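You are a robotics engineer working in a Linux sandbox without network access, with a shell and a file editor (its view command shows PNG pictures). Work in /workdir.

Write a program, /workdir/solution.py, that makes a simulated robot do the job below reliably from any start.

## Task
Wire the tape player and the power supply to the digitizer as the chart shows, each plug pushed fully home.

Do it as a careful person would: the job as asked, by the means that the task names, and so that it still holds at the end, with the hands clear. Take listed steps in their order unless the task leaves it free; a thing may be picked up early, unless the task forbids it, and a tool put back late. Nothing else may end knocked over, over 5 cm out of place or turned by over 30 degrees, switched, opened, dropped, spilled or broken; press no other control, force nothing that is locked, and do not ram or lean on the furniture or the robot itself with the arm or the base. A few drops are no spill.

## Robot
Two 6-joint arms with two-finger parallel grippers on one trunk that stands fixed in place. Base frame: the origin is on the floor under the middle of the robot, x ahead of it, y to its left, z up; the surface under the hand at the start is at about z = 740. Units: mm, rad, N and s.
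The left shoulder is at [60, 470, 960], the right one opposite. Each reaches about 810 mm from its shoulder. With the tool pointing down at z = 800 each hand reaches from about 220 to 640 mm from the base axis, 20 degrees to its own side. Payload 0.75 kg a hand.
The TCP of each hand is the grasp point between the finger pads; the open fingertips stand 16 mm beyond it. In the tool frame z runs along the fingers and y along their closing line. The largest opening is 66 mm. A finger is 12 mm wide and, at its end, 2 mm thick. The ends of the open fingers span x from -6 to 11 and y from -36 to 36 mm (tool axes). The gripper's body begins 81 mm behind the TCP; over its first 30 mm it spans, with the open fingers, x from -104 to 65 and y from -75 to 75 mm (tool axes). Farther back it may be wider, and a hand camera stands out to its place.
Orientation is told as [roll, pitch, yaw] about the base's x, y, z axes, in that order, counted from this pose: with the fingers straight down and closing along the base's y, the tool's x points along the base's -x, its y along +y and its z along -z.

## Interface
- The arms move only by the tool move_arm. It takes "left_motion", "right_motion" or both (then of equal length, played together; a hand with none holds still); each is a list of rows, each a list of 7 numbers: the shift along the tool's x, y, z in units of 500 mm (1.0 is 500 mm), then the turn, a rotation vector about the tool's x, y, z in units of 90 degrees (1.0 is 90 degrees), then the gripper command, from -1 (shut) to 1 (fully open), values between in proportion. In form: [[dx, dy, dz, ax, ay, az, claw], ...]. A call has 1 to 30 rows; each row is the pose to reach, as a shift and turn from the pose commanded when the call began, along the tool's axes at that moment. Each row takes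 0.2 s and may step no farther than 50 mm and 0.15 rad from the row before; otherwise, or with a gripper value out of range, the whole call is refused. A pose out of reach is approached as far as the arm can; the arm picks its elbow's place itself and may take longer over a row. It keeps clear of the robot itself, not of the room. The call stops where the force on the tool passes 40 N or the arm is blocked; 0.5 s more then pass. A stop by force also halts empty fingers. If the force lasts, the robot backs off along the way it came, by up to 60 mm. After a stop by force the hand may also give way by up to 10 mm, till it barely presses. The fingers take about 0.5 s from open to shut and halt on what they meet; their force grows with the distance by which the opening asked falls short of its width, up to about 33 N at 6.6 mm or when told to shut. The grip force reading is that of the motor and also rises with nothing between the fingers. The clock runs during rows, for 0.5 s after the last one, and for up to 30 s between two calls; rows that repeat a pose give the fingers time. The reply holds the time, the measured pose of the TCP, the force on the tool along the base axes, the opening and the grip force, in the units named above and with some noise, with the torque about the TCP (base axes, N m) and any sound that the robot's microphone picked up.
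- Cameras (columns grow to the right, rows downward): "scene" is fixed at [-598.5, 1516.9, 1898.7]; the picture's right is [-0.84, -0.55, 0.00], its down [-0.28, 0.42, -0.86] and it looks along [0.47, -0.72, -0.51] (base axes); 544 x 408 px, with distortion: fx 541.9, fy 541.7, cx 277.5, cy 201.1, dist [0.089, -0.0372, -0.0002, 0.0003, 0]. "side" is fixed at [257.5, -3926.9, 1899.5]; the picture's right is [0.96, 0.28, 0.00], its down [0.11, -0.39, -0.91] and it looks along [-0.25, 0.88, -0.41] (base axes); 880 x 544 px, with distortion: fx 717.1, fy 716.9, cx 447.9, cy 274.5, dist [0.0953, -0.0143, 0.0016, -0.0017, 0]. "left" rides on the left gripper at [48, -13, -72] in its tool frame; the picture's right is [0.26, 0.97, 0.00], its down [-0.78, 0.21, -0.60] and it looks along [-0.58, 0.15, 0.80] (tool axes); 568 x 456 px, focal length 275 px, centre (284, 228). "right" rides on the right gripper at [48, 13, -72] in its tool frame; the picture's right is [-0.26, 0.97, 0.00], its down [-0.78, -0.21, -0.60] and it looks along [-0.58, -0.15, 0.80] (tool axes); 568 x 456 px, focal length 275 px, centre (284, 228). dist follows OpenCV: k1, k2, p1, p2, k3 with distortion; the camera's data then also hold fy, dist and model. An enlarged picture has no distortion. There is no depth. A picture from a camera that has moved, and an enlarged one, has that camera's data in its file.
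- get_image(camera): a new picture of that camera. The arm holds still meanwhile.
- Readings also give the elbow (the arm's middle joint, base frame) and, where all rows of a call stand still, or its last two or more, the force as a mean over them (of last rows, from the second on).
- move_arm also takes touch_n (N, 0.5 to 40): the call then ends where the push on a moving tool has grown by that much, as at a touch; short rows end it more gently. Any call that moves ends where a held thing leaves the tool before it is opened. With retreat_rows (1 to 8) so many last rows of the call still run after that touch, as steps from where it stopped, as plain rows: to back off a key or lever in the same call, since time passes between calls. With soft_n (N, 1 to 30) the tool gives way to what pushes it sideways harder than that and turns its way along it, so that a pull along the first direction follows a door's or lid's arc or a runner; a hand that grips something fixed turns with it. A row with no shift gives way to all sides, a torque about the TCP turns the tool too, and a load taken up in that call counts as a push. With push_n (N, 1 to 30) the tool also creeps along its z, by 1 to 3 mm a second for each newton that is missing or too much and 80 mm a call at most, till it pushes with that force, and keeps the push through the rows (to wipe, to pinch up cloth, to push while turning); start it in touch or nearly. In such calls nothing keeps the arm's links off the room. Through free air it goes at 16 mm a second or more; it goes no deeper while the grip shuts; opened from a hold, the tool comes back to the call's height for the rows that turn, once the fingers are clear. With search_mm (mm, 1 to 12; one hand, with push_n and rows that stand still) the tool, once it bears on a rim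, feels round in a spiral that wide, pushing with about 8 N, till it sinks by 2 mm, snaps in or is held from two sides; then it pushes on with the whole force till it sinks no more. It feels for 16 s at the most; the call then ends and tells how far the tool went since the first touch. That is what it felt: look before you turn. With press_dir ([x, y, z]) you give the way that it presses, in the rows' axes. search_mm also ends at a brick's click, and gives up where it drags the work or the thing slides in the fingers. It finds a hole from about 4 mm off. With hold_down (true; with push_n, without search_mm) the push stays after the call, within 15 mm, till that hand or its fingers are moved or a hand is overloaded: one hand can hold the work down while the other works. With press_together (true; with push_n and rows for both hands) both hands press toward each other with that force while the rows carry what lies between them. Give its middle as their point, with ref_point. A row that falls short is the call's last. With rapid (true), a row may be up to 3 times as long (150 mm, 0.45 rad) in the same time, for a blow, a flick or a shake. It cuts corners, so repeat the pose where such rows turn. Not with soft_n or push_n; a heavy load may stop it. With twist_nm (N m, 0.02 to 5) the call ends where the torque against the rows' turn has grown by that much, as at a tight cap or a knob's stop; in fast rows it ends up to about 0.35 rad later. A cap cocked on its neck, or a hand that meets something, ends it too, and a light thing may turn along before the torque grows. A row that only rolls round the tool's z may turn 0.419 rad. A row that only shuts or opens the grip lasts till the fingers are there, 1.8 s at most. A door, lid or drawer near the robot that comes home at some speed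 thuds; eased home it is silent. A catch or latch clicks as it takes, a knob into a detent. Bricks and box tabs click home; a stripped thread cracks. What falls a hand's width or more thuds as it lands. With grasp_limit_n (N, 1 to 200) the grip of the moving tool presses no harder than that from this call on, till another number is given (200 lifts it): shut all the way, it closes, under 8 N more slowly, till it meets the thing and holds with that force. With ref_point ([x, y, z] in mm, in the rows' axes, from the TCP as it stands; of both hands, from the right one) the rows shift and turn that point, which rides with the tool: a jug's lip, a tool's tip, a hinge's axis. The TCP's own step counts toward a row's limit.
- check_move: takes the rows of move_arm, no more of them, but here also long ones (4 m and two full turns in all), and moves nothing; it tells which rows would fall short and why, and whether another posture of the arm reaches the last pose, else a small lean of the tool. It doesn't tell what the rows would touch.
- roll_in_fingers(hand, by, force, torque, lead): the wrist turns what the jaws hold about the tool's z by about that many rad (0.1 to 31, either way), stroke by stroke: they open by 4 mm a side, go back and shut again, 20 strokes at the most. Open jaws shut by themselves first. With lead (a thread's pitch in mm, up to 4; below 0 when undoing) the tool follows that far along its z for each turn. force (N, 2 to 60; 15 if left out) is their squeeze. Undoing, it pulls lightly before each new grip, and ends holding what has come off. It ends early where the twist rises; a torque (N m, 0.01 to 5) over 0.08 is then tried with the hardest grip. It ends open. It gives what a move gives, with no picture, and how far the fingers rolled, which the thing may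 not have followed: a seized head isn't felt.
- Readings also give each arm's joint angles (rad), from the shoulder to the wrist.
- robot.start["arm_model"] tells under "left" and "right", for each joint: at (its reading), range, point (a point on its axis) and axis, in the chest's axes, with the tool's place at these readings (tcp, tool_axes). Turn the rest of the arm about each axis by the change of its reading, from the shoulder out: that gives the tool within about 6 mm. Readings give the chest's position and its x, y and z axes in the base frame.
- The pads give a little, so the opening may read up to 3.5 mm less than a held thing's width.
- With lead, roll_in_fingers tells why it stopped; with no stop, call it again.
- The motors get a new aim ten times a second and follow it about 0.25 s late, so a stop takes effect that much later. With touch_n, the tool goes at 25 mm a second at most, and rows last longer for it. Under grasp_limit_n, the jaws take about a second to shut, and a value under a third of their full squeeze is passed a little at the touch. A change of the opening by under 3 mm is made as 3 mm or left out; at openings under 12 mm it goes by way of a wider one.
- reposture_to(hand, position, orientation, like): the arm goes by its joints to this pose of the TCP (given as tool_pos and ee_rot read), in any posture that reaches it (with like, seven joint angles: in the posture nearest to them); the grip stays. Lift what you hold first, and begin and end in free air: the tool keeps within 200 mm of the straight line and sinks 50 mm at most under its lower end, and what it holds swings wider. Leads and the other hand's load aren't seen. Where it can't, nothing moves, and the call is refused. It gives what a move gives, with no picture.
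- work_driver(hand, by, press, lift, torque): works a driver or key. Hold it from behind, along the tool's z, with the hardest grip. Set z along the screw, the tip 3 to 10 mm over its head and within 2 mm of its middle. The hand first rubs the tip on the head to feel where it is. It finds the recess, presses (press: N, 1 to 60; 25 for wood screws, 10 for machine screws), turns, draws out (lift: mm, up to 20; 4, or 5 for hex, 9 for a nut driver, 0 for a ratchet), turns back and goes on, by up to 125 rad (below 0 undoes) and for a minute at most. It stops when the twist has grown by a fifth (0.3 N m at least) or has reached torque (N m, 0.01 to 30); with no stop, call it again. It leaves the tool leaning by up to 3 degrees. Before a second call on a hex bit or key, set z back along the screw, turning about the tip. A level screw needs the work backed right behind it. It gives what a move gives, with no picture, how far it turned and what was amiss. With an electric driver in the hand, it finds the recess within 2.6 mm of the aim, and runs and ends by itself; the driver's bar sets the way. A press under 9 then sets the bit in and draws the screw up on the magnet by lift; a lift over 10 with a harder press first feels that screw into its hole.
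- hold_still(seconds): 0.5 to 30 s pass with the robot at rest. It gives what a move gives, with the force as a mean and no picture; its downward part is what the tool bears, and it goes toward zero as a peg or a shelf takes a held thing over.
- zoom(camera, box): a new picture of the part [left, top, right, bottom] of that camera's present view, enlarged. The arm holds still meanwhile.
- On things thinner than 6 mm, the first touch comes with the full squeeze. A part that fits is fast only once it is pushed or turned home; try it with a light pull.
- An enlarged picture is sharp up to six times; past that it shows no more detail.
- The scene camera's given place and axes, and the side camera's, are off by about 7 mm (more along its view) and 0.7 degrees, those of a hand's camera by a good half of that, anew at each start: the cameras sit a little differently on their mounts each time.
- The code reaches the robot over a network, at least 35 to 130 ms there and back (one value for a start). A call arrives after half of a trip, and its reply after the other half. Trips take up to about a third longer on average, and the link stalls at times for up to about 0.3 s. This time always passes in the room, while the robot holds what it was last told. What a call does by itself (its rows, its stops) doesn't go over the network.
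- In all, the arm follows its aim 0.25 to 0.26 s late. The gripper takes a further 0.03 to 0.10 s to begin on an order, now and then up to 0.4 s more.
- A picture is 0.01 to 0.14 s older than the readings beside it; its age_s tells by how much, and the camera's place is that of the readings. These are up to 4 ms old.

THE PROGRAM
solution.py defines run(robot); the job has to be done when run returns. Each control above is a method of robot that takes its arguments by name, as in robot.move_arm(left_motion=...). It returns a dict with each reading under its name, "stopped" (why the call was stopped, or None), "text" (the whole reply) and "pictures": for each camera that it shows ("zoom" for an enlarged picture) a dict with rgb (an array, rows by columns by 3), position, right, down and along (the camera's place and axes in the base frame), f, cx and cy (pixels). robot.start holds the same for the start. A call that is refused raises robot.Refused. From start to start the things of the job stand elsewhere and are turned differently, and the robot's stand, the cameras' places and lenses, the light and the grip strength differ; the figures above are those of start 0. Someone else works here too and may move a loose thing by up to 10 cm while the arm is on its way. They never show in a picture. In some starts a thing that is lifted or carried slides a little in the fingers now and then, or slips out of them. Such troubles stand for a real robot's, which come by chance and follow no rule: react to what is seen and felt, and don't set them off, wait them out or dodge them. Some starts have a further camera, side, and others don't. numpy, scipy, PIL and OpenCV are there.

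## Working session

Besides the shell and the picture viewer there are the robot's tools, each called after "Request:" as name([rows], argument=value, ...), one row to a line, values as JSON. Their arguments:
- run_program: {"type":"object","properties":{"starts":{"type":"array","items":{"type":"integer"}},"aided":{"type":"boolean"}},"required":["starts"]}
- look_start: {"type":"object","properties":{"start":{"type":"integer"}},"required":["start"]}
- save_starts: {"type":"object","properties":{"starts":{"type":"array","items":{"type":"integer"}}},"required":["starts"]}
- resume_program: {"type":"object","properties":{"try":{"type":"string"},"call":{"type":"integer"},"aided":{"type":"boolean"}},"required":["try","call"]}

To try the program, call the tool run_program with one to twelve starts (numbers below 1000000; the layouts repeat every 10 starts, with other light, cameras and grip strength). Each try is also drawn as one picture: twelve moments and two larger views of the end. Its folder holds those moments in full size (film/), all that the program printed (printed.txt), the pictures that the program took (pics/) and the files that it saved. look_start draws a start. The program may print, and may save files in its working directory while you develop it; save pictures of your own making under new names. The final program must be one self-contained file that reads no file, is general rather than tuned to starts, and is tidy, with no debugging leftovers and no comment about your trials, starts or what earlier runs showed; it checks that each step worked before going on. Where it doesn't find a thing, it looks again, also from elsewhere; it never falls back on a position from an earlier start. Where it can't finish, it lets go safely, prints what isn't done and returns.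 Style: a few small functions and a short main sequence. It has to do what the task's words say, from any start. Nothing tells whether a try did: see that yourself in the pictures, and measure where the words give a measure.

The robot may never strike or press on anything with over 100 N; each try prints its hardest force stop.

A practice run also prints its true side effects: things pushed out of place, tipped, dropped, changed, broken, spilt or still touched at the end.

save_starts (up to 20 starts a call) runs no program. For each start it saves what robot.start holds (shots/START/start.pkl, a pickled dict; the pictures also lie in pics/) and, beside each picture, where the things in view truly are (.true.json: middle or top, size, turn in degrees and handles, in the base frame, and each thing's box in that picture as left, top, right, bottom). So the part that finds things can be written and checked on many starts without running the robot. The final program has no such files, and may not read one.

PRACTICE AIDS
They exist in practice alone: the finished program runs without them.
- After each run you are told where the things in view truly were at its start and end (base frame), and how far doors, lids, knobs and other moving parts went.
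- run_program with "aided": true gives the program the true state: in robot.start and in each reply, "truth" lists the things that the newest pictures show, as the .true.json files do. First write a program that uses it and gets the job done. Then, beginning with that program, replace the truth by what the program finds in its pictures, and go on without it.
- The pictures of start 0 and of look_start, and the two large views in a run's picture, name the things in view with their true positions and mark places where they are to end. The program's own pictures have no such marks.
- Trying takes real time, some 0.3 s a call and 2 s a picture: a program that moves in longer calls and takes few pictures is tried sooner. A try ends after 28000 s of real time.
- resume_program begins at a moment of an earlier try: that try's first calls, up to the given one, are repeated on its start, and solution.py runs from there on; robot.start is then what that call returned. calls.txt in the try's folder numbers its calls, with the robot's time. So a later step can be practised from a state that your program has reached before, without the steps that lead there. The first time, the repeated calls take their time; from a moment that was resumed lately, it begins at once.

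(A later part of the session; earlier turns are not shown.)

```bash
cd /workdir && cat src/g_survey.py src/h_plan.py
```

```text
# ---------------------------------------------------------------- finding the plugs

def nearness(points, others, width):
    """From 1 down to 0 as points and others lie farther apart on the table."""
    offsets = np.reshape(points, (-1, 1, 3)) - np.reshape(others, (1, -1, 3))
    return np.exp(-(offsets[..., :2] ** 2).sum(axis=2) / width ** 2)


def wonder_about(cell, places, width):
    """Mark the table round these places as worth a look."""
    outside = cell.gaps(cell.places + 40 * UP) > 10
    cell.interest = np.maximum(cell.interest, nearness(cell.places, places, width).max(axis=1) * outside)


def wonder_about_all(cell):
    ends = [carry(box.frame, np.array([-130, y, 0])) for box, y in ((cell.player, 200), (cell.supply, 0))]
    wonder_about(cell, np.linspace(*ends, 20), 160)


def forget(cell, plugs):
    for plug in plugs:
        cell.plugs.remove(plug)
        wonder_about(cell, plug.middle(), 90)


def observe(cell, view):
    """Bring what is known of the loose plugs and the cables up to date with a view."""
    plan = Plan(view, cell.table, cell.boxes)
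    cell.interest[plan.sees(cell.places, 22)] *= .1
    seen = plan.sees(cell.places, 8)
    cell.clutter[seen] = plan.at(plan.clutter > .7, cell.places[:, None] + patch(*[range(-9, 10, 3)] * 2))[seen]
    for colour in plan.colours:
        known, wanted = cell.loose(colour), len(cell.open_boxes(colour))
        found = plan.plugs(colour, known)[:wanted]
        if found: note("saw", colour, [(p.middle()[:2].round(), round(heading(p.frame[:3, 0]) / DEG), "crowded" * int(p.crowded) + "covered" * int(p.covered)) for p in found])
        cell.plugs = [plug for plug in cell.plugs if plug not in known
                      or all(np.linalg.norm(plug.middle() - new.middle()) > 30 for new in found)]
        forget(cell, [plug for plug in cell.loose(colour) if plan.sees(plug.middle()[None], 28)[0]])
        forget(cell, cell.loose(colour)[::-1][wanted - len(found):])
        cell.plugs += found
        unseen = [frame for frame in cell.cables.get(colour, []) if not plan.sees(frame[None, :3, 3], 12)[0]]
        cell.cables[colour] = unseen + plan.cables(colour, found)


def look_over(cell, point):
    yaw = heading(cell.digitizer.frame[:3, 0]) + cell.rng.uniform(-20, 20) * DEG
    with contextlib.suppress(OutOfReach):
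        arm = cell.face(point, 270, yaw, -8 * DEG)
        for part in LOWER_HALVES:
            observe(cell, arm.look(part))


def survey(cell):
    """Look at the table where it is most worth it, till every loose plug is known or all has been seen."""
    while len(cell.plugs) < len(cell.open_jacks()):
        worth = nearness(cell.places[::3], cell.places, 80) @ cell.interest ** 2
        if worth.max() < 2:
            return
        point = cell.places[::3][worth.argmax()]
        cell.interest *= 1 - .3 * nearness(cell.places, point, 120)[:, 0]
        look_over(cell, point)


def look_closely(cell, arm, frame):
    """Look at the place of a grip just before taking it."""
    point = carry(frame, MIDDLE)
    observe(cell, cell.face(point, 205, heading(frame[:3, 0]), 8 * DEG, [arm]).look_at(point, 2))


def gap_at(cell, box, colour, arms=None):
    """How far the plug in a jack stands out from home, as seen from above; None if there is none."""
    for turn in (0, 30, -30):
        point = box.jack(colour)[:3, 3]
        view = cell.face(point, 200, heading(box.frame[:3, 0]) + turn * DEG, 12 * DEG, arms).look_at(point, 2)
        clear = view.clear
        jack = box.fit_jack(view.hide(box.plug_bodies()), colour, box.jack(colour), spread((3, 3, 1), (.3, .3, 1.5)))
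        if jack.quality < .7:
            note("gap: box unclear", jack.count, jack.quality, fit=jack)
            locate(cell, box)
            continue
        box.place_by_jack(colour, jack.pose())
        guesses = [jack.pose(), jack.pose() @ pose((-5, 0, 0), (0, -4 * DEG, 0))]
        fits = [Plug(colour, None, pin_shows=False).fit_in(view, guess, spread((2, .4, .4), (1, 2, 2)), clear) for guess in guesses]
        fit = max(fits, key=lambda fit: fit.quality)
        note("gap", box.name, colour, jack.count, jack.quality, fit.count, fit.quality, twist(inv(jack.pose()) @ fit.pose()) / spread(1, 1), fit=fit)
        if fit.quality > .5:
            return -(inv(jack.pose()) @ fit.pose())[0, 3]
    return None


# ---------------------------------------------------------------- choosing the grips

PITCHES = np.array([24, 33, 42, 16, 50]) * DEG
PICK_ROLLS = np.array([0, 10, -10, 20, -20]) * DEG
PICK_SKEWS = np.array([0, 20, -20, 35, -35]) * DEG
PINCH_SKEWS = np.array([0, 25, -25, 45, -45]) * DEG
JACK_ROLLS = np.array([0] + [sign * roll for roll in (10, 20, 30, 38, 44, 49, 54) for sign in (1, -1)]) * DEG
PICK_OPENING, RELEASE_OPENING = 24., 20.
FINGERTIP, HOVER = np.array([0, 0, 16.]), 8.
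PULL, HAND_OVER = 10., 12.
SHORTEST_CABLE, LONGEST_TRAIL = 300., 220.

Way = collections.namedtuple("Way", "cost q opening held roll")


def rolled(frame, roll):
    return frame @ pose(turn=(roll, 0, 0))


def hold(pitch, roll=0., spare=1.):
    """A plug's frame in the tool's, when gripped with the fingertips that much over the table."""
    z = 16 * np.cos(pitch) + 8.3 * np.sin(pitch) + (8.5 * np.sin(abs(roll)) + spare - PLUG_RADIUS) / np.cos(roll)
    return inv(hand(GRIPPED + (3.2 / np.cos(pitch) - z * np.tan(pitch), 0, z), 0, pitch))


def cheapest(options):
    """The option whose first item is least, or None if that is infinite."""
    best = min(options, key=lambda option: option[0], default=(np.inf,))
    return best if best[0] < np.inf else None


def swing(arm, a, b):
    """The cost of the hand's turn about the vertical between two postures; a long turn would loop a lead."""
    turn = 0 if a is None or b is None else abs((b - a)[[0, 5]] @ arm.axes[[0, 5], 2])
    return turn if turn < 210 * DEG else np.inf


def best_way(cell, arm, options, goal=None, gap=2.):
    """The best of these options, each a cost of its own, the plug's frame, its roll, its hold and the opening."""
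    ways = []
    for cost, frame, roll, held, opening in options:
        if all(way.cost > cost for way in ways):
            q = arm.solve(rolled(frame, roll) @ inv(held))
            ways.append(Way(cost + cell.strain(arm, q, opening, gap) + swing(arm, q, goal), q, opening, held, roll))
    return cheapest(ways)


def way_to_grip(cell, arm, place, pitch, spare, rolls, skews, goal=None):
    """The best way to grip what lies along the x axis of a frame, at its origin. A skew grip turns it."""
    return best_way(cell, arm, [(6 * (abs(roll) + abs(skew)), place @ pose(turn=UP * skew) @ pose(-GRIPPED), roll,
                                 hold(pitch, roll, spare), PICK_OPENING + 22 * abs(np.tan(skew)))
                                for skew in skews for roll in rolls], goal)


def way_to_pick(cell, arm, plug, pitch, goal, skews=PICK_SKEWS):
    """The best way to grip a lying plug and go on to a goal posture; the fingertips stay over the cables beside it."""
    spare, rolls = (4., [0]) if plug.crowded else (1., PICK_ROLLS)
    return way_to_grip(cell, arm, plug.frame @ pose(GRIPPED), pitch, spare, rolls, skews, goal)


def way_to_insert(cell, arm, box, colour, held, gap=2.):
    """The best way to bring a held plug home in a jack."""
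    options = [(2 * abs(roll), box.jack(colour), roll, held, RELEASE_OPENING) for roll in JACK_ROLLS]
    return best_way(cell, arm, options, gap=gap)


def ways_to_insert(cell, box, colour):
    ways = {(arm, pitch): way_to_insert(cell, arm, box, colour, hold(pitch)) for arm in cell.arms for pitch in PITCHES}
    return {grip: way for grip, way in ways.items() if way}


def way_to_steady(cell, arm, q, box, colour):
    """The other arm's postures over a box and just short of pressing on it, while this one is in posture q."""
    helper, busy, options = cell.other(arm), limbs(arm, q, RELEASE_OPENING), []
    for x, y in itertools.product((25, 55), np.linspace(-1, 1, 5) * (box.width / 2 - 18)):
        spot = carry(box.frame, np.array([x, y, box.height + HOVER]))
        for turn, pitch, spin in np.array(list(itertools.product((0, -30, 30), (20, 35, 50, 65), (0, -60, 60)))) * DEG:
            down = helper.solve(hand(spot, heading(spot - helper.shoulder) + turn, pitch) @ pose(-FINGERTIP, UP * spin))
            options.append((cell.strain(helper, down, 0, 0) + abs(y - box.jacks[colour]) / 40 + abs(turn) + abs(spin) / 2, down))
    for cost, down in sorted(options, key=lambda option: option[0]):
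        if cost > 9:
            return None
        over = cell.above(helper, down, box.height + 80)
        way = np.vstack([np.linspace(down, over, 3), np.linspace(over, rest_posture(helper), 8)])
        fingers, body, _ = limbs(helper, down, 0)
        if (min(cell.player.distance(fingers).min(), cell.gaps(body).min()) > HOVER + 6
                and all(apart(busy, limbs(helper, between, 0)) > 40 for between in way)
                and all(cell.room(helper, between, 0) > 20 for between in way[2:])):
            return over, down


def grips_in_jack(cell, box, colour):
    """For each arm that can do so, the best way to grip a plug that is in a jack."""
    filled, box.filled = box.filled, box.filled - {colour}
    ways = sorted(ways_to_insert(cell, box, colour).items(), key=lambda item: -item[1].cost - item[0][1])
    box.filled = filled
    return {arm: way for (arm, _), way in ways}


def colours_due(cell):
    """The ways into the jacks whose turn it is, by colour; a plug that would be in another's way waits."""
    jacks = [(box, colour) for box, colour in cell.open_jacks() if box is cell.digitizer] or cell.open_jacks()
    ways = {colour: ways_to_insert(cell, box, colour) for box, colour in jacks}

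    def rooms(box, colour):
        others = [ways[other] for other in box.jacks if other != colour and ways.get(other)]
        return np.array([max(cell.room(arm, way.q, way.opening) for (arm, _), way in other.items()) for other in others])

    def hinders(box, colour):
        before = rooms(box, colour)
        box.filled.add(colour)
        after = rooms(box, colour)
        box.filled.remove(colour)
        return (after < np.minimum(before - .5, 6)).any()
    return {colour: ways[colour] for box, colour in jacks if not hinders(box, colour)} or ways


def span(cell, colour):
    """From the jack that a lead goes to next to its other one."""
    box = cell.next_box(colour)
    other = next(other for other in cell.boxes if colour in other.jacks and other is not box)
    return (other.jack(colour) - box.jack(colour))[:3, 3]


def is_far_end(cell, plug):
    """Whether the lead would cross itself with this plug in the jack that it goes to next."""
    return any((plug.middle() - end.middle()) @ span(cell, plug.colour) > 0 for end in cell.loose(plug.colour))


def jobs(cell, plug, ways, skews=PICK_SKEWS):
    """Each way to grip a plug: cost, arm, pitch, and the posture at the jack if it can go there by one of these ways."""
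    for arm, pitch in itertools.product(cell.arms, PITCHES):
        options, way = [(HAND_OVER, None)], ways.get((arm, pitch))
        options += [(way.cost - cheapest(ways.values()).cost, way.q)] if way else []
        for cost, goal in options:
            pick = way_to_pick(cell, arm, plug, pitch, goal, skews)
            if not pick:
                break
            yield cost + .6 * pick.cost + 3 * abs(pitch - PITCHES[0]) + 2 * plug.crowded, arm, pitch, goal


def effort(cell, colour, place, yaw, ways):
    """What it would cost to take a plug that lay like this to its jack."""
    plug = Plug(colour, level(place, yaw) @ pose(-MIDDLE))
    return min((cost for cost, *_ in jobs(cell, plug, ways, [0])), default=np.inf)


def awkwardness(cell, colour, points):
    """How badly these places suit a loose plug: it should lie free, well on the table and near its jack."""
    front = carry(cell.next_box(colour).jack(colour), np.array([-150, 0, 0]))
    out = np.min([box.distance(points) for box in cell.boxes], axis=0)
    return (3 * nearness(points, cell.places, 30) @ cell.clutter - 3 * nearness(points, front, 250)[:, 0]
            + 5 * (1 - ramp(cell.gaps(points + 40 * UP), 30, 100)) + 20 * ramp(out, 170, 220))


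def on_leash(cell, colour, points, start, spare):
    """Which points a part of a lead, with that much cable beyond it, can go to with no pull on a seated plug."""
    free = np.ones(len(points), bool)
    for box in (box for box in cell.boxes if colour in box.filled):
        spans = np.linalg.norm(np.vstack([points, start]) - carry(box.jack(colour), np.array([-60, 0, -30])), axis=1)
        free = spans[:-1] < max(spans[-1] - 10, SHORTEST_CABLE - 60 - spare)
    return free


def open_points(cell):
    points = cell.places * (1, 1, 0) + (cell.table + PLUG_RADIUS) * UP
    return points[(cell.gaps(points + 40 * UP) > 50) & (np.min([box.distance(points) for box in cell.boxes], axis=0) < 230)]


def ways_to_lay(cell, arm, colour, held, takers):
    """Place, heading and posture of ways to lay the held plug down for one of these arms, the best first."""
    now, points = arm.tool() @ held, open_points(cell)
    points = points[on_leash(cell, colour, points, now[:3, 3], 0)]
    reaches = cdist(points, [taker.shoulder for taker in takers or cell.arms]).min(axis=1)
    costs = awkwardness(cell, colour, points) + np.linalg.norm(points - now[:3, 3], axis=1) / 400
    costs += 8 * ramp(reaches, 580, 740)
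    for place, turn in itertools.product(points[np.argsort(costs)[:240:3]], (0, 45, -45, 90, -90, 135, -135)):
        yaw = heading(now[:3, 0]) + turn * DEG
        q = arm.solve(level(place + 2 * UP, yaw) @ pose(-MIDDLE) @ inv(held))
        if cell.strain(arm, q, PICK_OPENING) < 2 and swing(arm, q, arm.joints()) < np.pi:
            yield place, yaw, q


def way_to_lay(cell, arm, colour, held):
    """The place and posture to lay the held plug down so that it is easy to take to its jack."""
    ways, options = ways_to_insert(cell, cell.next_box(colour), colour), []
    for place, yaw, q in itertools.islice(ways_to_lay(cell, arm, colour, held, {taker for taker, _ in ways}), 120):
        options.append((min(effort(cell, colour, place, yaw, ways), 99) + len(options) / 30, place, q))
        if cheapest(options)[0] < 4 + len(options) / 10:
            break
    if not options:
        raise Trouble(f"there is no place for the {colour} plug")
    return cheapest(options)[1:]


def shifts_to_pull(cell, end, start):
    """Cost and shift of the best pulls from a point of a lead that draw its end into the open."""
    trail, goals = np.linalg.norm(start - end.middle()), open_points(cell)
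    spans = np.linalg.norm(goals - end.middle(), axis=1)
    goals = goals[on_leash(cell, end.colour, goals, start, trail) & (spans > trail + 50) & (spans < trail + 170)]
    ways = unit(goals - end.middle())
    costs = awkwardness(cell, end.colour, goals - trail * ways) + np.linalg.norm(goals - start, axis=1) / 100
    costs += 3 * np.maximum(ways @ end.frame[:3, 0] + .3, 0)
    return [(costs[k], goals[k] - start) for k in np.argsort(costs)[:30:3]]


def ways_to_pull(cell, end, frames):
    """Cost, arm, grip, shift and frame of pulls on those of these parts of a lead that lie nearest to its end."""
    for frame in sorted(frames, key=lambda frame: np.linalg.norm(frame[:3, 3] - end.middle())):
        start = frame[:3, 3]
        if np.linalg.norm(start - end.middle()) > LONGEST_TRAIL:
            return
        extra = np.linalg.norm(start - end.middle()) / 40 + 4 * nearness(start, cell.tried_pulls, 15).sum()
        for arm in cell.arms:
            grips = [way_to_grip(cell, arm, frame @ pose(turn=UP * turn), pitch, -.5, [0], PINCH_SKEWS)
                     for turn in (0, np.pi) for pitch in np.array([10, 25, 40]) * DEG]
            grip = cheapest(filter(None, grips))
            for cost, shift in shifts_to_pull(cell, end, start) if grip else ():
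                way = [arm.solve(pose(shift * part + 15 * UP) @ arm.tool_at(grip.q), grip.q) for part in (.3, .6, 1)]
                if all(cell.strain(arm, q, PICK_OPENING) < 6 for q in way):
                    yield cost + extra + grip.cost / 2, arm, grip, shift, frame
                    break
```

```bash
cd /workdir && cat src/c_boxes.py src/d_plugs.py
```

```text
# ---------------------------------------------------------------- the boxes

TABLE, JACK_HEIGHT, JACK_RADIUS, PLUG_RADIUS, FEET = 740., 45., 9.2, 6.5, 4.6


def segment(a, b, normals, slack, spacing=6.):
    """Rows of point, direction, the normals of the faces on both sides, and slack."""
    a, b = np.array(a, float), np.array(b, float)
    n = max(2, int(np.linalg.norm(b - a) / spacing))
    return [np.r_[a + (b - a) * (i + .5) / n, unit(b - a), normals[0], normals[1], slack] for i in range(n)]


def block(xs, ys, zs, spacing=np.inf):
    """Points that fill a cuboid, or only its corners."""
    spans = (np.unique(np.linspace(a, b, int((b - a) / spacing) + 2)) for a, b in (xs, ys, zs))
    return np.array(list(itertools.product(*spans)))


class Box:
    """A device. Its frame lies on the table under the middle of its front, x pointing into it."""

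    def __init__(self, name, size, jacks, panel=None):
        self.name, self.jacks, self.frame, self.filled, self.shoved = name, jacks, None, set(), 0.
        self.width, self.depth, self.height = size
        self.light = self.width < 300
        front, top, left = (-1, 0, 0), (0, 0, 1), (0, 1, 0)
        x0, x1, y, z = .9, self.depth - .9, self.width / 2 - .7, self.height - .9
        rows = segment((x0, -y, z), (x0, y, z), (front, top), .7, 4)
        rows += segment((x1, -y, z), (x1, y, z), (top, top), .7)
        rows += segment((x0, -y, FEET), (x0, y, FEET), (front, front), 1., 6)
        for s in (-1, 1):
            side = np.multiply(left, s)
            rows += segment((x0, s * y, z), (x1, s * y, z), (side, top), .7)
            rows += segment((x0, s * y, FEET), (x0, s * y, z), (side, front), .7, 4)
        if panel:
            normal, corners = panel
            for a, b in zip(corners, np.roll(corners, 1, axis=0)):
                rows += segment(a + .08 * (b - a), b - .08 * (b - a), (normal, normal), .2, 5)
        for y, a in itertools.product(jacks.values(), np.arange(32) * np.pi / 16):
            rim = (-.15, y + JACK_RADIUS * np.cos(a), JACK_HEIGHT + JACK_RADIUS * np.sin(a))
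            rows.append(np.r_[rim, 0, -np.sin(a), np.cos(a), front, front, .12])
        self.edges = np.array(rows)
        self.paint = (("red", block((0, 0), np.add((-4, 4), jacks["red"]), (41, 49))) if "red" in jacks
                      else ("blue", block((10, 130), (-45, 45), (self.height,) * 2, 50)))

    def outline(self, eye):
        rays = unit(eye - self.edges[:, :3])
        facing = np.maximum((rays * self.edges[:, 6:9]).sum(axis=1), (rays * self.edges[:, 9:12]).sum(axis=1))
        edges = self.edges[facing > .15]
        return edges[:, :3], edges[:, 3:6], edges[:, 12]

    def jack(self, colour):
        return self.frame @ pose((0, self.jacks[colour], JACK_HEIGHT))

    def gives_way(self, colour):
        """Whether the box may slide before a plug snaps into this jack: it is small, or pushed far off its middle."""
        return self.light and (self.width < 150 or abs(self.jacks[colour]) > 50)

    def fit_jack(self, view, colour, guess, play):
        """The fit of the whole box, told as the pose of one jack."""
        origin = np.array([0, self.jacks[colour], JACK_HEIGHT])

        def outline(eye):
            points, tangents, slack = self.outline(eye + origin)
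            return points - origin, tangents, slack
        return Fit(view, outline, guess, play, view.f / 45)

    def place_by_jack(self, colour, jack):
        self.frame = upright(jack @ pose((0, -self.jacks[colour], -JACK_HEIGHT)), self.frame[2, 3])

    def body(self, margin=0.):
        half = self.width / 2 + margin
        return carry(self.frame, block((-margin, self.depth + margin), (-half, half), (0, self.height + margin)))

    def plug_bodies(self, but=None):
        return [carry(self.jack(colour), block((-42, 0), (-7, 7), (-8, 7))) for colour in self.filled - {but}]

    def distance(self, points):
        """How far these points are outside the box and the plugs in it."""
        local, half = carry(inv(self.frame), points), np.array([self.depth, self.width, self.height]) / 2
        beyond = np.abs(local - half * (1, 0, 1)) - half
        gaps = [np.linalg.norm(np.maximum(beyond, 0), axis=-1) + np.minimum(beyond.max(axis=-1), 0)]
        for colour in self.filled:
            y = self.jacks[colour]
            nearest = np.clip(local, (-40, y, JACK_HEIGHT), (0, y, JACK_HEIGHT))
            gaps.append(np.linalg.norm(local - nearest, axis=-1) - PLUG_RADIUS)
        return np.min(gaps, axis=0)

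    def painted(self, view, frame, shifts=np.zeros((1, 3))):
        """How much of the box's own colour shows where it should, for each shift of a frame."""
        paint = np.float32(tints(view.rgb)[self.paint[0]] > .1) - .4 * view.clear
        return sample(paint, view.project(carry(frame, self.paint[1])[:, None] + shifts)).mean(axis=0)

    def likely_frames(self, view):
        """The frames that suit a view best, up to 12 cm and 40 degrees from the present one."""
        dx, dy = (cv2.Sobel(view.lab, cv2.CV_32F, *order) / 4 for order in ((1, 0), (0, 1)))
        steep = np.array([np.linalg.norm(dx * np.cos(a) + dy * np.sin(a), axis=2) for a in np.arange(8) * np.pi / 8])
        sharp, grow = np.float32((steep > 3) & (steep > .95 * steep.max(axis=0))), np.ones((int(view.f / 40) | 1,) * 2)
        edges = [(cv2.dilate(image, grow) - .4) * view.clear for image in sharp]
        shifts, found = block((-120, 120), (-120, 120), (0, 0), 6), []
        for turn in np.arange(-39, 40, 3) * DEG:
            frame = self.frame @ pose(turn=UP * turn)
            points, tangents, _ = (rows[::3] for rows in self.outline(carry(inv(frame), view.camera()[:3, 3])))
            along = view.project(carry(frame, points + tangents)) - view.project(carry(frame, points))
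            bins = np.round(heading(along.T) * 8 / np.pi + 4).astype(int) % 8
            pixels = view.project(carry(frame, points)[:, None] + shifts)
            scores = 15 * self.painted(view, frame, shifts)
            scores += sum(sample(edges[k], pixels[bins == k]).sum(axis=0) for k in set(bins))
            found.append((scores.max(), pose(shifts[scores.argmax()]) @ frame))
        return [frame for _, frame in sorted(found, key=lambda item: -item[0])[:6]]

    def find_in(self, view):
        """Set the frame by a view, also if the box has been moved. False if it isn't seen."""
        fits = [Fit(view, self.outline, frame, spread((6, 6, 1), (.3, .3, 3)), view.f / 40)
                for frame in [self.frame] + self.likely_frames(view)]
        fit = max(fits, key=lambda fit: fit.count * fit.quality ** 2)
        note("find", self.name, fit.count, fit.quality, self.painted(view, fit.pose())[0], twist(inv(self.frame) @ fit.pose()) / spread(1, 1), fit=fit)
        stayed = np.linalg.norm((fit.pose() - self.frame)[:3, 3]) < 4
        if fit.count < (30 if stayed else 70) or fit.quality < .6 or self.painted(view, fit.pose())[0] < -.15:
            return False
        self.frame = upright(fit.pose(), self.frame[2, 3])
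        return True


def make_boxes():
    label = np.array([(0, y, z) for y, z in ((50, 25), (151, 25), (151, 65), (50, 65))])
    display = np.array([(x, y, 75) for x, y in ((73.4, -48), (126.5, -48), (126.5, 48), (73.4, 48))])
    return (Box("tape player", (360, 250, 90), {"red": -30, "white": -75, "yellow": -120}, ((-1, 0, 0), label)),
            Box("digitizer", (240, 140, 75), {"yellow": 75, "white": 30, "red": -15, "black": -80}, (UP, display)),
            Box("power supply", (110, 140, 75), {"black": 0}))


def find_discs(view, colour, z):
    """Places of the round patches of this colour that have the size of a jack."""
    mask = (cv2.GaussianBlur(tints(view.rgb)[colour], (0, 0), .7) > .17).astype(np.uint8)
    for contour in cv2.findContours(mask, cv2.RETR_EXTERNAL, cv2.CHAIN_APPROX_NONE)[0]:
        if len(contour) < 14:
            continue
        centre, axes, _ = cv2.fitEllipse(contour)
        place = view.on_level(np.array(centre), z)
        expected = 2 * JACK_RADIUS * view.f / carry(inv(view.camera()), place)[2]
        if .55 < max(axes) / expected < 1.6 and cv2.contourArea(contour) > .7 * axes[0] * axes[1]:
            yield place


def spot_by_jacks(view, boxes, table):
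    """Fits of the boxes whose red and yellow jacks show in a view; needs no calibration."""
    fits, eye = {}, view.camera()[:3, 3]
    reds, yellows = (list(find_discs(view, colour, table + JACK_HEIGHT)) for colour in ("red", "yellow"))
    for red, yellow, box in itertools.product(reds, yellows, boxes):
        span = box.jacks["red"] - box.jacks["yellow"]
        scale = abs(span) / np.linalg.norm(red - yellow)
        middle, yaw = eye + scale * ((red + yellow) / 2 - eye), heading((red - yellow) / span) - np.pi / 2
        if not .8 < scale < 1.25 or np.cos(yaw - heading(middle - eye)) < .3:
            continue
        to_frame = pose((0, -box.jacks["white"], -JACK_HEIGHT))
        for swing in np.array([0, -4, 4, -8, 8]) * DEG:
            axis = unit(np.cross(middle - eye, red - yellow))
            guess = pose(middle, axis * swing) @ level((0, 0, 0), yaw) @ to_frame
            fit = Fit(view, box.outline, guess, spread(15, 5), view.f / 35)
            if fit.quality > .55 and fit.count > max(70, fits[box].count if box in fits else 0):
                fits[box] = fit
    return fits


def calibrate(arms, sightings, table):
    """Adjust the arms' calibration, the boxes' frames and the table's height to all sightings."""
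    boxes, pivot = list({box: 0 for box, _ in sightings}), pose((400, 0, TABLE))
    play = np.r_[np.tile(ARM_PLAY, 2), 10, .5 * DEG, .5 * DEG, np.tile([300, 300, 3], len(boxes))]
    whiteners = [fit.whitener(spread(.4, .1)) for _, fit in sightings]
    for tolerance in (1e3, 100, 30, 10, 5, 4, 4, 4, 4):
        state = [np.r_[arm.offset, twist(inv(arm.given_mount) @ arm.mount)] for arm in arms]
        state = np.r_[np.ravel(state), table - TABLE, twist(arms[0].stand)[3:5], np.zeros(3 * len(boxes))]
        H, g, misses = np.diag(play ** -2), -state / play ** 2, []
        for (box, fit), W in zip(sightings, whiteners):
            arm, J = fit.view.arm, np.zeros((6, len(play)))
            a, b = 12 * arms.index(arm), 27 + 3 * boxes.index(box)
            J[:, a:a + 6] = adjoint(inv(arm.mount @ fit.relative)) @ arm.chain(fit.view.q + arm.offset)[2]
            J[:, a + 6:a + 12] = adjoint(inv(fit.relative))
            J[:, 25:27] = adjoint(inv(fit.pose()) @ pivot)[:, 3:5]
            J[2, 24] = J[0, b] = J[1, b + 1] = J[5, b + 2] = -1
            error, J = W @ twist(inv(fit.pose()) @ box.frame), W @ J
            weight = 1 / (1 + error @ error / tolerance ** 2)
            H, g = H + weight * J.T @ J, g + weight * J.T @ error
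            misses.append(np.linalg.norm(error))
        step = np.linalg.solve(H, g)
        table += step[24]
        for arm, part in zip(arms, step[:24].reshape(2, 12)):
            arm.offset, arm.mount = arm.offset + part[:6], moved(arm.mount, part[6:])
            arm.stand = pivot @ pose(turn=(*step[25:27], 0)) @ inv(pivot) @ arm.stand
        for box, (x, y, yaw) in zip(boxes, step[27:].reshape(-1, 3)):
            box.frame = box.frame @ level((x, y, table - box.frame[2, 3]), yaw)
    return table, np.array(misses)


def upright(T, z):
    return level((T[0, 3], T[1, 3], z), heading(T[:3, 0]))


# ---------------------------------------------------------------- the plugs

PLUG_BODY = [(0, 6.47), (-27.5, 6.47), (-28.2, 5.7), (-28.2, 4.15), (-38.2, 2.92), (-38.2, 2), (-46, 2)]
PHONO_PIN, BARREL_PIN = [(14.2, 0), (14.2, .6), (12.2, 1.6), (0, 1.6)], [(9.5, 0), (9.5, 1.2), (8, 2.55), (0, 2.55)]
MIDDLE, GRIPPED = np.array([-14., 0, 0]), np.array([-17., 0, 0])


class Plug:
    """A plug. Its frame lies in the middle of its body's front, with x along the pin."""

    def __init__(self, colour, frame, pin_shows=True):
        self.colour, self.frame, self.crowded, self.covered = colour, frame, False, False
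        pin = (BARREL_PIN if colour == "black" else PHONO_PIN) if pin_shows else [(0, 0)]
        self.profile = np.array(pin + PLUG_BODY, float)
        self.pin = self.profile[0, 0]

    def middle(self):
        return carry(self.frame, MIDDLE)

    def outline(self, eye):
        """The silhouette: lines along the cones of the profile, and arcs of its rims."""
        rows, turns = [], np.linspace(0, 2 * np.pi, 36, endpoint=False)
        outward = np.c_[0 * turns, np.cos(turns), np.sin(turns)]
        sides = unit(np.diff(self.profile[:-2], axis=0))[:, ::-1] * (1, -1)
        for (x, r), (x1, r1), normal in zip(self.profile, self.profile[1:], sides):
            cosine = (r * normal[1] + (x - eye[0]) * normal[0]) / max(normal[1] * np.hypot(*eye[1:]), 1e-6)
            for sign in (-1, 1) if abs(cosine) < 1 and x - x1 > 1.5 else ():
                turn = heading(eye[1:]) + sign * np.arccos(cosine)
                a, b = ((u, v * np.cos(turn), v * np.sin(turn)) for u, v in ((x, r), (x1, r1)))
                rows += [np.r_[row[:6], .25 if x > 0 else .1] for row in segment(a, b, (UP, UP), 0, 1.2)]
        for (x, r), before, after in zip(self.profile[1:], sides, sides[1:]):
            points = r * outward + (x, 0, 0)
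            facing = [((eye - points) * (n[1] * outward + (n[0], 0, 0))).sum(axis=1) > 0 for n in (before, after)]
            rim = np.c_[points, np.cross((1, 0, 0), outward), np.full(len(turns), .25 if x > 0 else .1)]
            if before[0] * after[1] > before[1] * after[0]:
                rows += list(rim[facing[0] != facing[1]][::1 if r > 3.3 else 3])
        rows = np.array(rows)
        ray = rows[:, None, :3] + unit(eye - rows[:, :3])[:, None] * np.arange(1, 30, 1.5)[:, None]
        radius = np.interp(-ray[..., 0], -self.profile[:, 0], self.profile[:, 1], 0, 0)
        rows = rows[(np.hypot(ray[..., 1], ray[..., 2]) > radius - .15).all(axis=1)]
        return rows[:, :3], rows[:, 3:6], rows[:, 6]

    def fit_in(self, view, guess, play, clear=None, pivots=()):
        """The best fit from near a guess. If that is poor, the plug is also tried shifted, and pivoted in a grip."""
        reach, best = 2 * view.f / np.linalg.norm(guess[:3, 3] - view.camera()[:3, 3]), None
        steps = [(pose((x, y, 0) * play[:3]), 1) for x, y in ((0, 0), (-1, 0), (1, 0), (0, -1), (0, 1), (-2, 0), (2, 0))]
        steps += [(pose(GRIPPED, (0, pivot * DEG, 0)) @ pose(-GRIPPED), 1.12) for pivot in pivots]
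        for step, gain in steps:
            fit = Fit(view, self.outline, guess @ step, play, reach, clear)
            best = fit if best is None or fit.count > gain * best.count else best
            if best.quality > .85:
                break
        return best

    def hull(self):
        turns = np.arange(12) * np.pi / 6
        return np.array([(x, r * np.cos(a), r * np.sin(a)) for x, r in self.profile for a in turns])


def patch(xs, ys):
    return np.array([(x, y, 0) for x in xs for y in ys], float)


def ramp(values, low, high):
    return np.clip((values - low) / (high - low), 0, 1)


# Patches round a plug's middle, and how much its colour there counts for or against a plug.
PLUG_PATTERN = [(patch(range(-11, 13, 3), (-4.5, 4.5)), .7), (patch(range(-36, -15, 2), (0,)), .3),
                (patch(range(-12, 13, 5), (-11, 11)), -.5), (patch(range(-30, -18, 3), (-7, 7)), -.3),
                (patch(range(19, 27, 2), (-5.5, 5.5)), -.3), (patch((32, 36), range(-6, 7, 3)), -.6)]
CABLE_PATTERN = [(patch(range(-12, 13, 3), (0,)), 1), (patch(range(-10, 11, 4), (-6, 6)), -1)]
BESIDE_PLUG = patch(range(-13, 8, 2), (-14, -12, -10, 10, 12, 14))
ON_PLUG = patch(range(-14, 13, 2), (-2, 0, 2))
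BESIDE_CABLE = patch(range(-12, 13, 3), (-15, -12, -9, -7, 7, 9, 12, 15))
PLANK_FRONT, PLANK_BOTTOM, PLANK_TOP = 183., 770., 837.


def lead_colours(rgb, valid):
    """How much each pixel of a picture of the table has each lead's colour, from 0 to 1."""
    r, g, b = np.moveaxis(np.log(rgb + np.float32(4)), -1, 0)
    shades, known = np.dstack([g - 3.5, g - r, g - b]), valid[::4, ::4]
    small = np.clip(shades[::4, ::4] * (60, 150, 150) + 128.5, 0, 255).astype(np.uint8)
    small[~known] = np.median(small[known], axis=0) if known.any() else 0
    table = (cv2.resize(np.float32(cv2.medianBlur(small, 15)), rgb.shape[1::-1]) - 128) / np.float32((60, 150, 150))
    light, cyan, yellow = np.moveaxis(shades - table, -1, 0)
    grey = ramp(cyan - yellow, .04, .13)
    colours = {"black": np.maximum(grey * ramp(-light, 0, .25), ramp(np.minimum(cyan, yellow) - light, .8, 1.2)),
               "yellow": ramp(yellow, .15, .5) * ramp(cyan, -.4, -.2),
               "white": grey * ramp(light, -.25, -.05),
               "red": ramp(-cyan, .2, .5)}
    return {colour: amount * valid for colour, amount in colours.items()}


class Plan:
    """A view of the table redrawn as seen from above, one pixel a mm, sorted by the leads' colours."""

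    def __init__(self, view, table, boxes):
        self.view, self.height = view, table + PLUG_RADIUS
        eye = view.camera()[:3, 3]
        above = eye[2] - self.height
        corners = view.on_level(view.size * np.array([(0, 0), (0, 1), (1, 0), (1, 1)]), self.height)[:, :2]
        self.origin, end = np.clip([corners.min(axis=0), corners.max(axis=0)], eye[:2] - 450, eye[:2] + 450)
        x, y = np.meshgrid(*map(np.arange, self.origin, end + 8))
        self.points = np.dstack([x, y, 0 * x + self.height])
        pixels = view.project(self.points)
        hidden = view.cover([solid for box in boxes for solid in [box.body(1)] + box.plug_bodies()])
        self.valid = sample(view.clear * (1 - hidden), pixels, cv2.INTER_NEAREST) > 0
        self.valid &= np.linalg.norm(self.points - eye, axis=2) < 1.8 * above
        for z in (PLANK_BOTTOM, PLANK_TOP):
            self.valid &= x + (eye[0] - x) * (z - self.height) / above > PLANK_FRONT
        self.rgb = sample(cv2.GaussianBlur(view.rgb, (0, 0), .3 + view.f / above / 3), pixels)
        self.colours = lead_colours(self.rgb, self.valid)
        self.clutter = np.max(list(self.colours.values()), axis=0)

    def at(self, image, points):
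        """The mean of an image over each of these sets of points."""
        pixels = points.reshape(-1, points.shape[-2], 3)[..., :2] - self.origin
        return sample(np.asarray(image, np.float32), pixels).mean(axis=1)

    def sees(self, places, margin):
        return self.at(self.valid, places[:, None] + patch(*[(-margin, 0, margin)] * 2)) > .99

    def match(self, colour, pattern, places, yaws):
        """How well a pattern fits at each of these headings and places, up to 1."""
        scores = 0
        for points, weight in pattern:
            image = np.where(self.valid, self.colours[colour], weight < 0) - np.float32(weight < 0)
            means = [self.at(image, places[:, None] + carry(level((0, 0, 0), yaw), points)) for yaw in yaws]
            scores = scores + weight * (np.array(means) + (weight < 0))
        return scores

    def guesses(self, colour):
        """Frames where the patches of this colour have the shape of a plug, and how well."""
        thick = cv2.blur(self.colours[colour], (9, 9)) > .6
        count, labels = cv2.connectedComponents(thick.astype(np.uint8))
        yaws = np.arange(0, 360, 6) * DEG
        for places in (self.points[labels == i] for i in range(1, count)):
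            scores = self.match(colour, PLUG_PATTERN, places, yaws) if 25 < len(places) < 2500 else np.zeros(1)
            if scores.max() > .55:
                k = scores.max(axis=1).argmax()
                yield level(places[scores[k] > scores.max() - .03].mean(axis=0), yaws[k]) @ pose(-MIDDLE), scores.max()

    def fit_lying(self, plug):
        """The fit of a plug that lies flat or, if that is poor, with one end up."""
        fits = []
        for tilt in np.array([0, 20, -15]) * DEG:
            middle = self.view.on_level(self.view.project(plug.middle()), self.height + 20 * abs(tilt))
            guess = level(middle, heading(plug.frame[:3, 0])) @ pose(turn=(0, tilt, 0)) @ pose(-MIDDLE)
            fits.append(plug.fit_in(self.view, guess, spread((3, 2, 2), (1, 5, 6))))
            if fits[-1].quality > .8 or not fits[0].count:
                break
        return max(fits, key=lambda fit: fit.count)

    def resting(self, plug, frame):
        """A fitted frame made level if it nearly is, and set on the table along the line of sight if it nearly touches."""
        tilt = -np.arcsin(frame[2, 0])
        turn = level((0, 0, 0), heading(frame[:3, 0])) @ pose(turn=(0, tilt * (abs(tilt) > 8 * DEG), 0))
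        lowest = self.height - PLUG_RADIUS - carry(turn, plug.hull()[:-12] - MIDDLE)[:, 2].min()
        middle = carry(frame, MIDDLE)
        if middle[2] < lowest + 8:
            middle = self.view.on_level(self.view.project(middle), lowest)
        return pose(middle) @ turn @ pose(-MIDDLE)

    def plugs(self, colour, known=()):
        """The plugs of this colour that lie in view; the known ones are also sought by their edges alone."""
        found = []
        for frame, score in [*self.guesses(colour), *((plug.frame, .6) for plug in known)]:
            plug = Plug(colour, frame)
            if any(np.linalg.norm(plug.middle() - other.middle()) < 14 for other in found):
                continue
            fit = self.fit_lying(plug)
            if fit.count > 35 and fit.quality > max(.55, 1.35 - score):
                plug.frame = self.resting(plug, fit.pose())
                around = level(self.view.on_level(self.view.project(plug.middle()), self.height), heading(plug.frame[:3, 0]))
                plug.crowded = self.at(self.clutter > .7, carry(around, BESIDE_PLUG))[0] > .04
                plug.covered = plug.crowded and self.at(self.colours[colour] < .4, carry(around, ON_PLUG))[0] > .08
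                found.append(plug)
        return found

    def is_free(self, frame, beside):
        return self.at(self.clutter > .7, carry(frame, beside))[0] < .03

    def cables(self, colour, plugs):
        """Frames on this colour's cable and on its plugs, x along them, where they lie free enough to be pinched."""
        places, yaws, found = self.points[self.colours[colour] > .7][::2], np.arange(0, 180, 6) * DEG, []
        if 0 < len(places) < 20000:
            scores = self.match(colour, CABLE_PATTERN, places, yaws)
            for j in np.argsort(-scores.max(axis=0))[:(scores.max(axis=0) > .8).sum()]:
                if all(np.linalg.norm(places[j] - other[:3, 3]) > 12 for other in found):
                    found.append(level(places[j], yaws[scores[:, j].argmax()]))
        found = [frame for frame in found if self.is_free(frame, BESIDE_CABLE)]
        for frame in found:
            frame[:2, 3] = self.view.on_level(self.view.project(frame[:3, 3]), self.height - PLUG_RADIUS + 2)[:2]
        on_plugs = [plug.frame @ pose((x, 0, 0)) for plug in plugs for x in (-7, -16, -25, -34)]
        return found + [frame for frame in on_plugs if self.is_free(frame, BESIDE_PLUG + (2.5, 0, 0))]
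```

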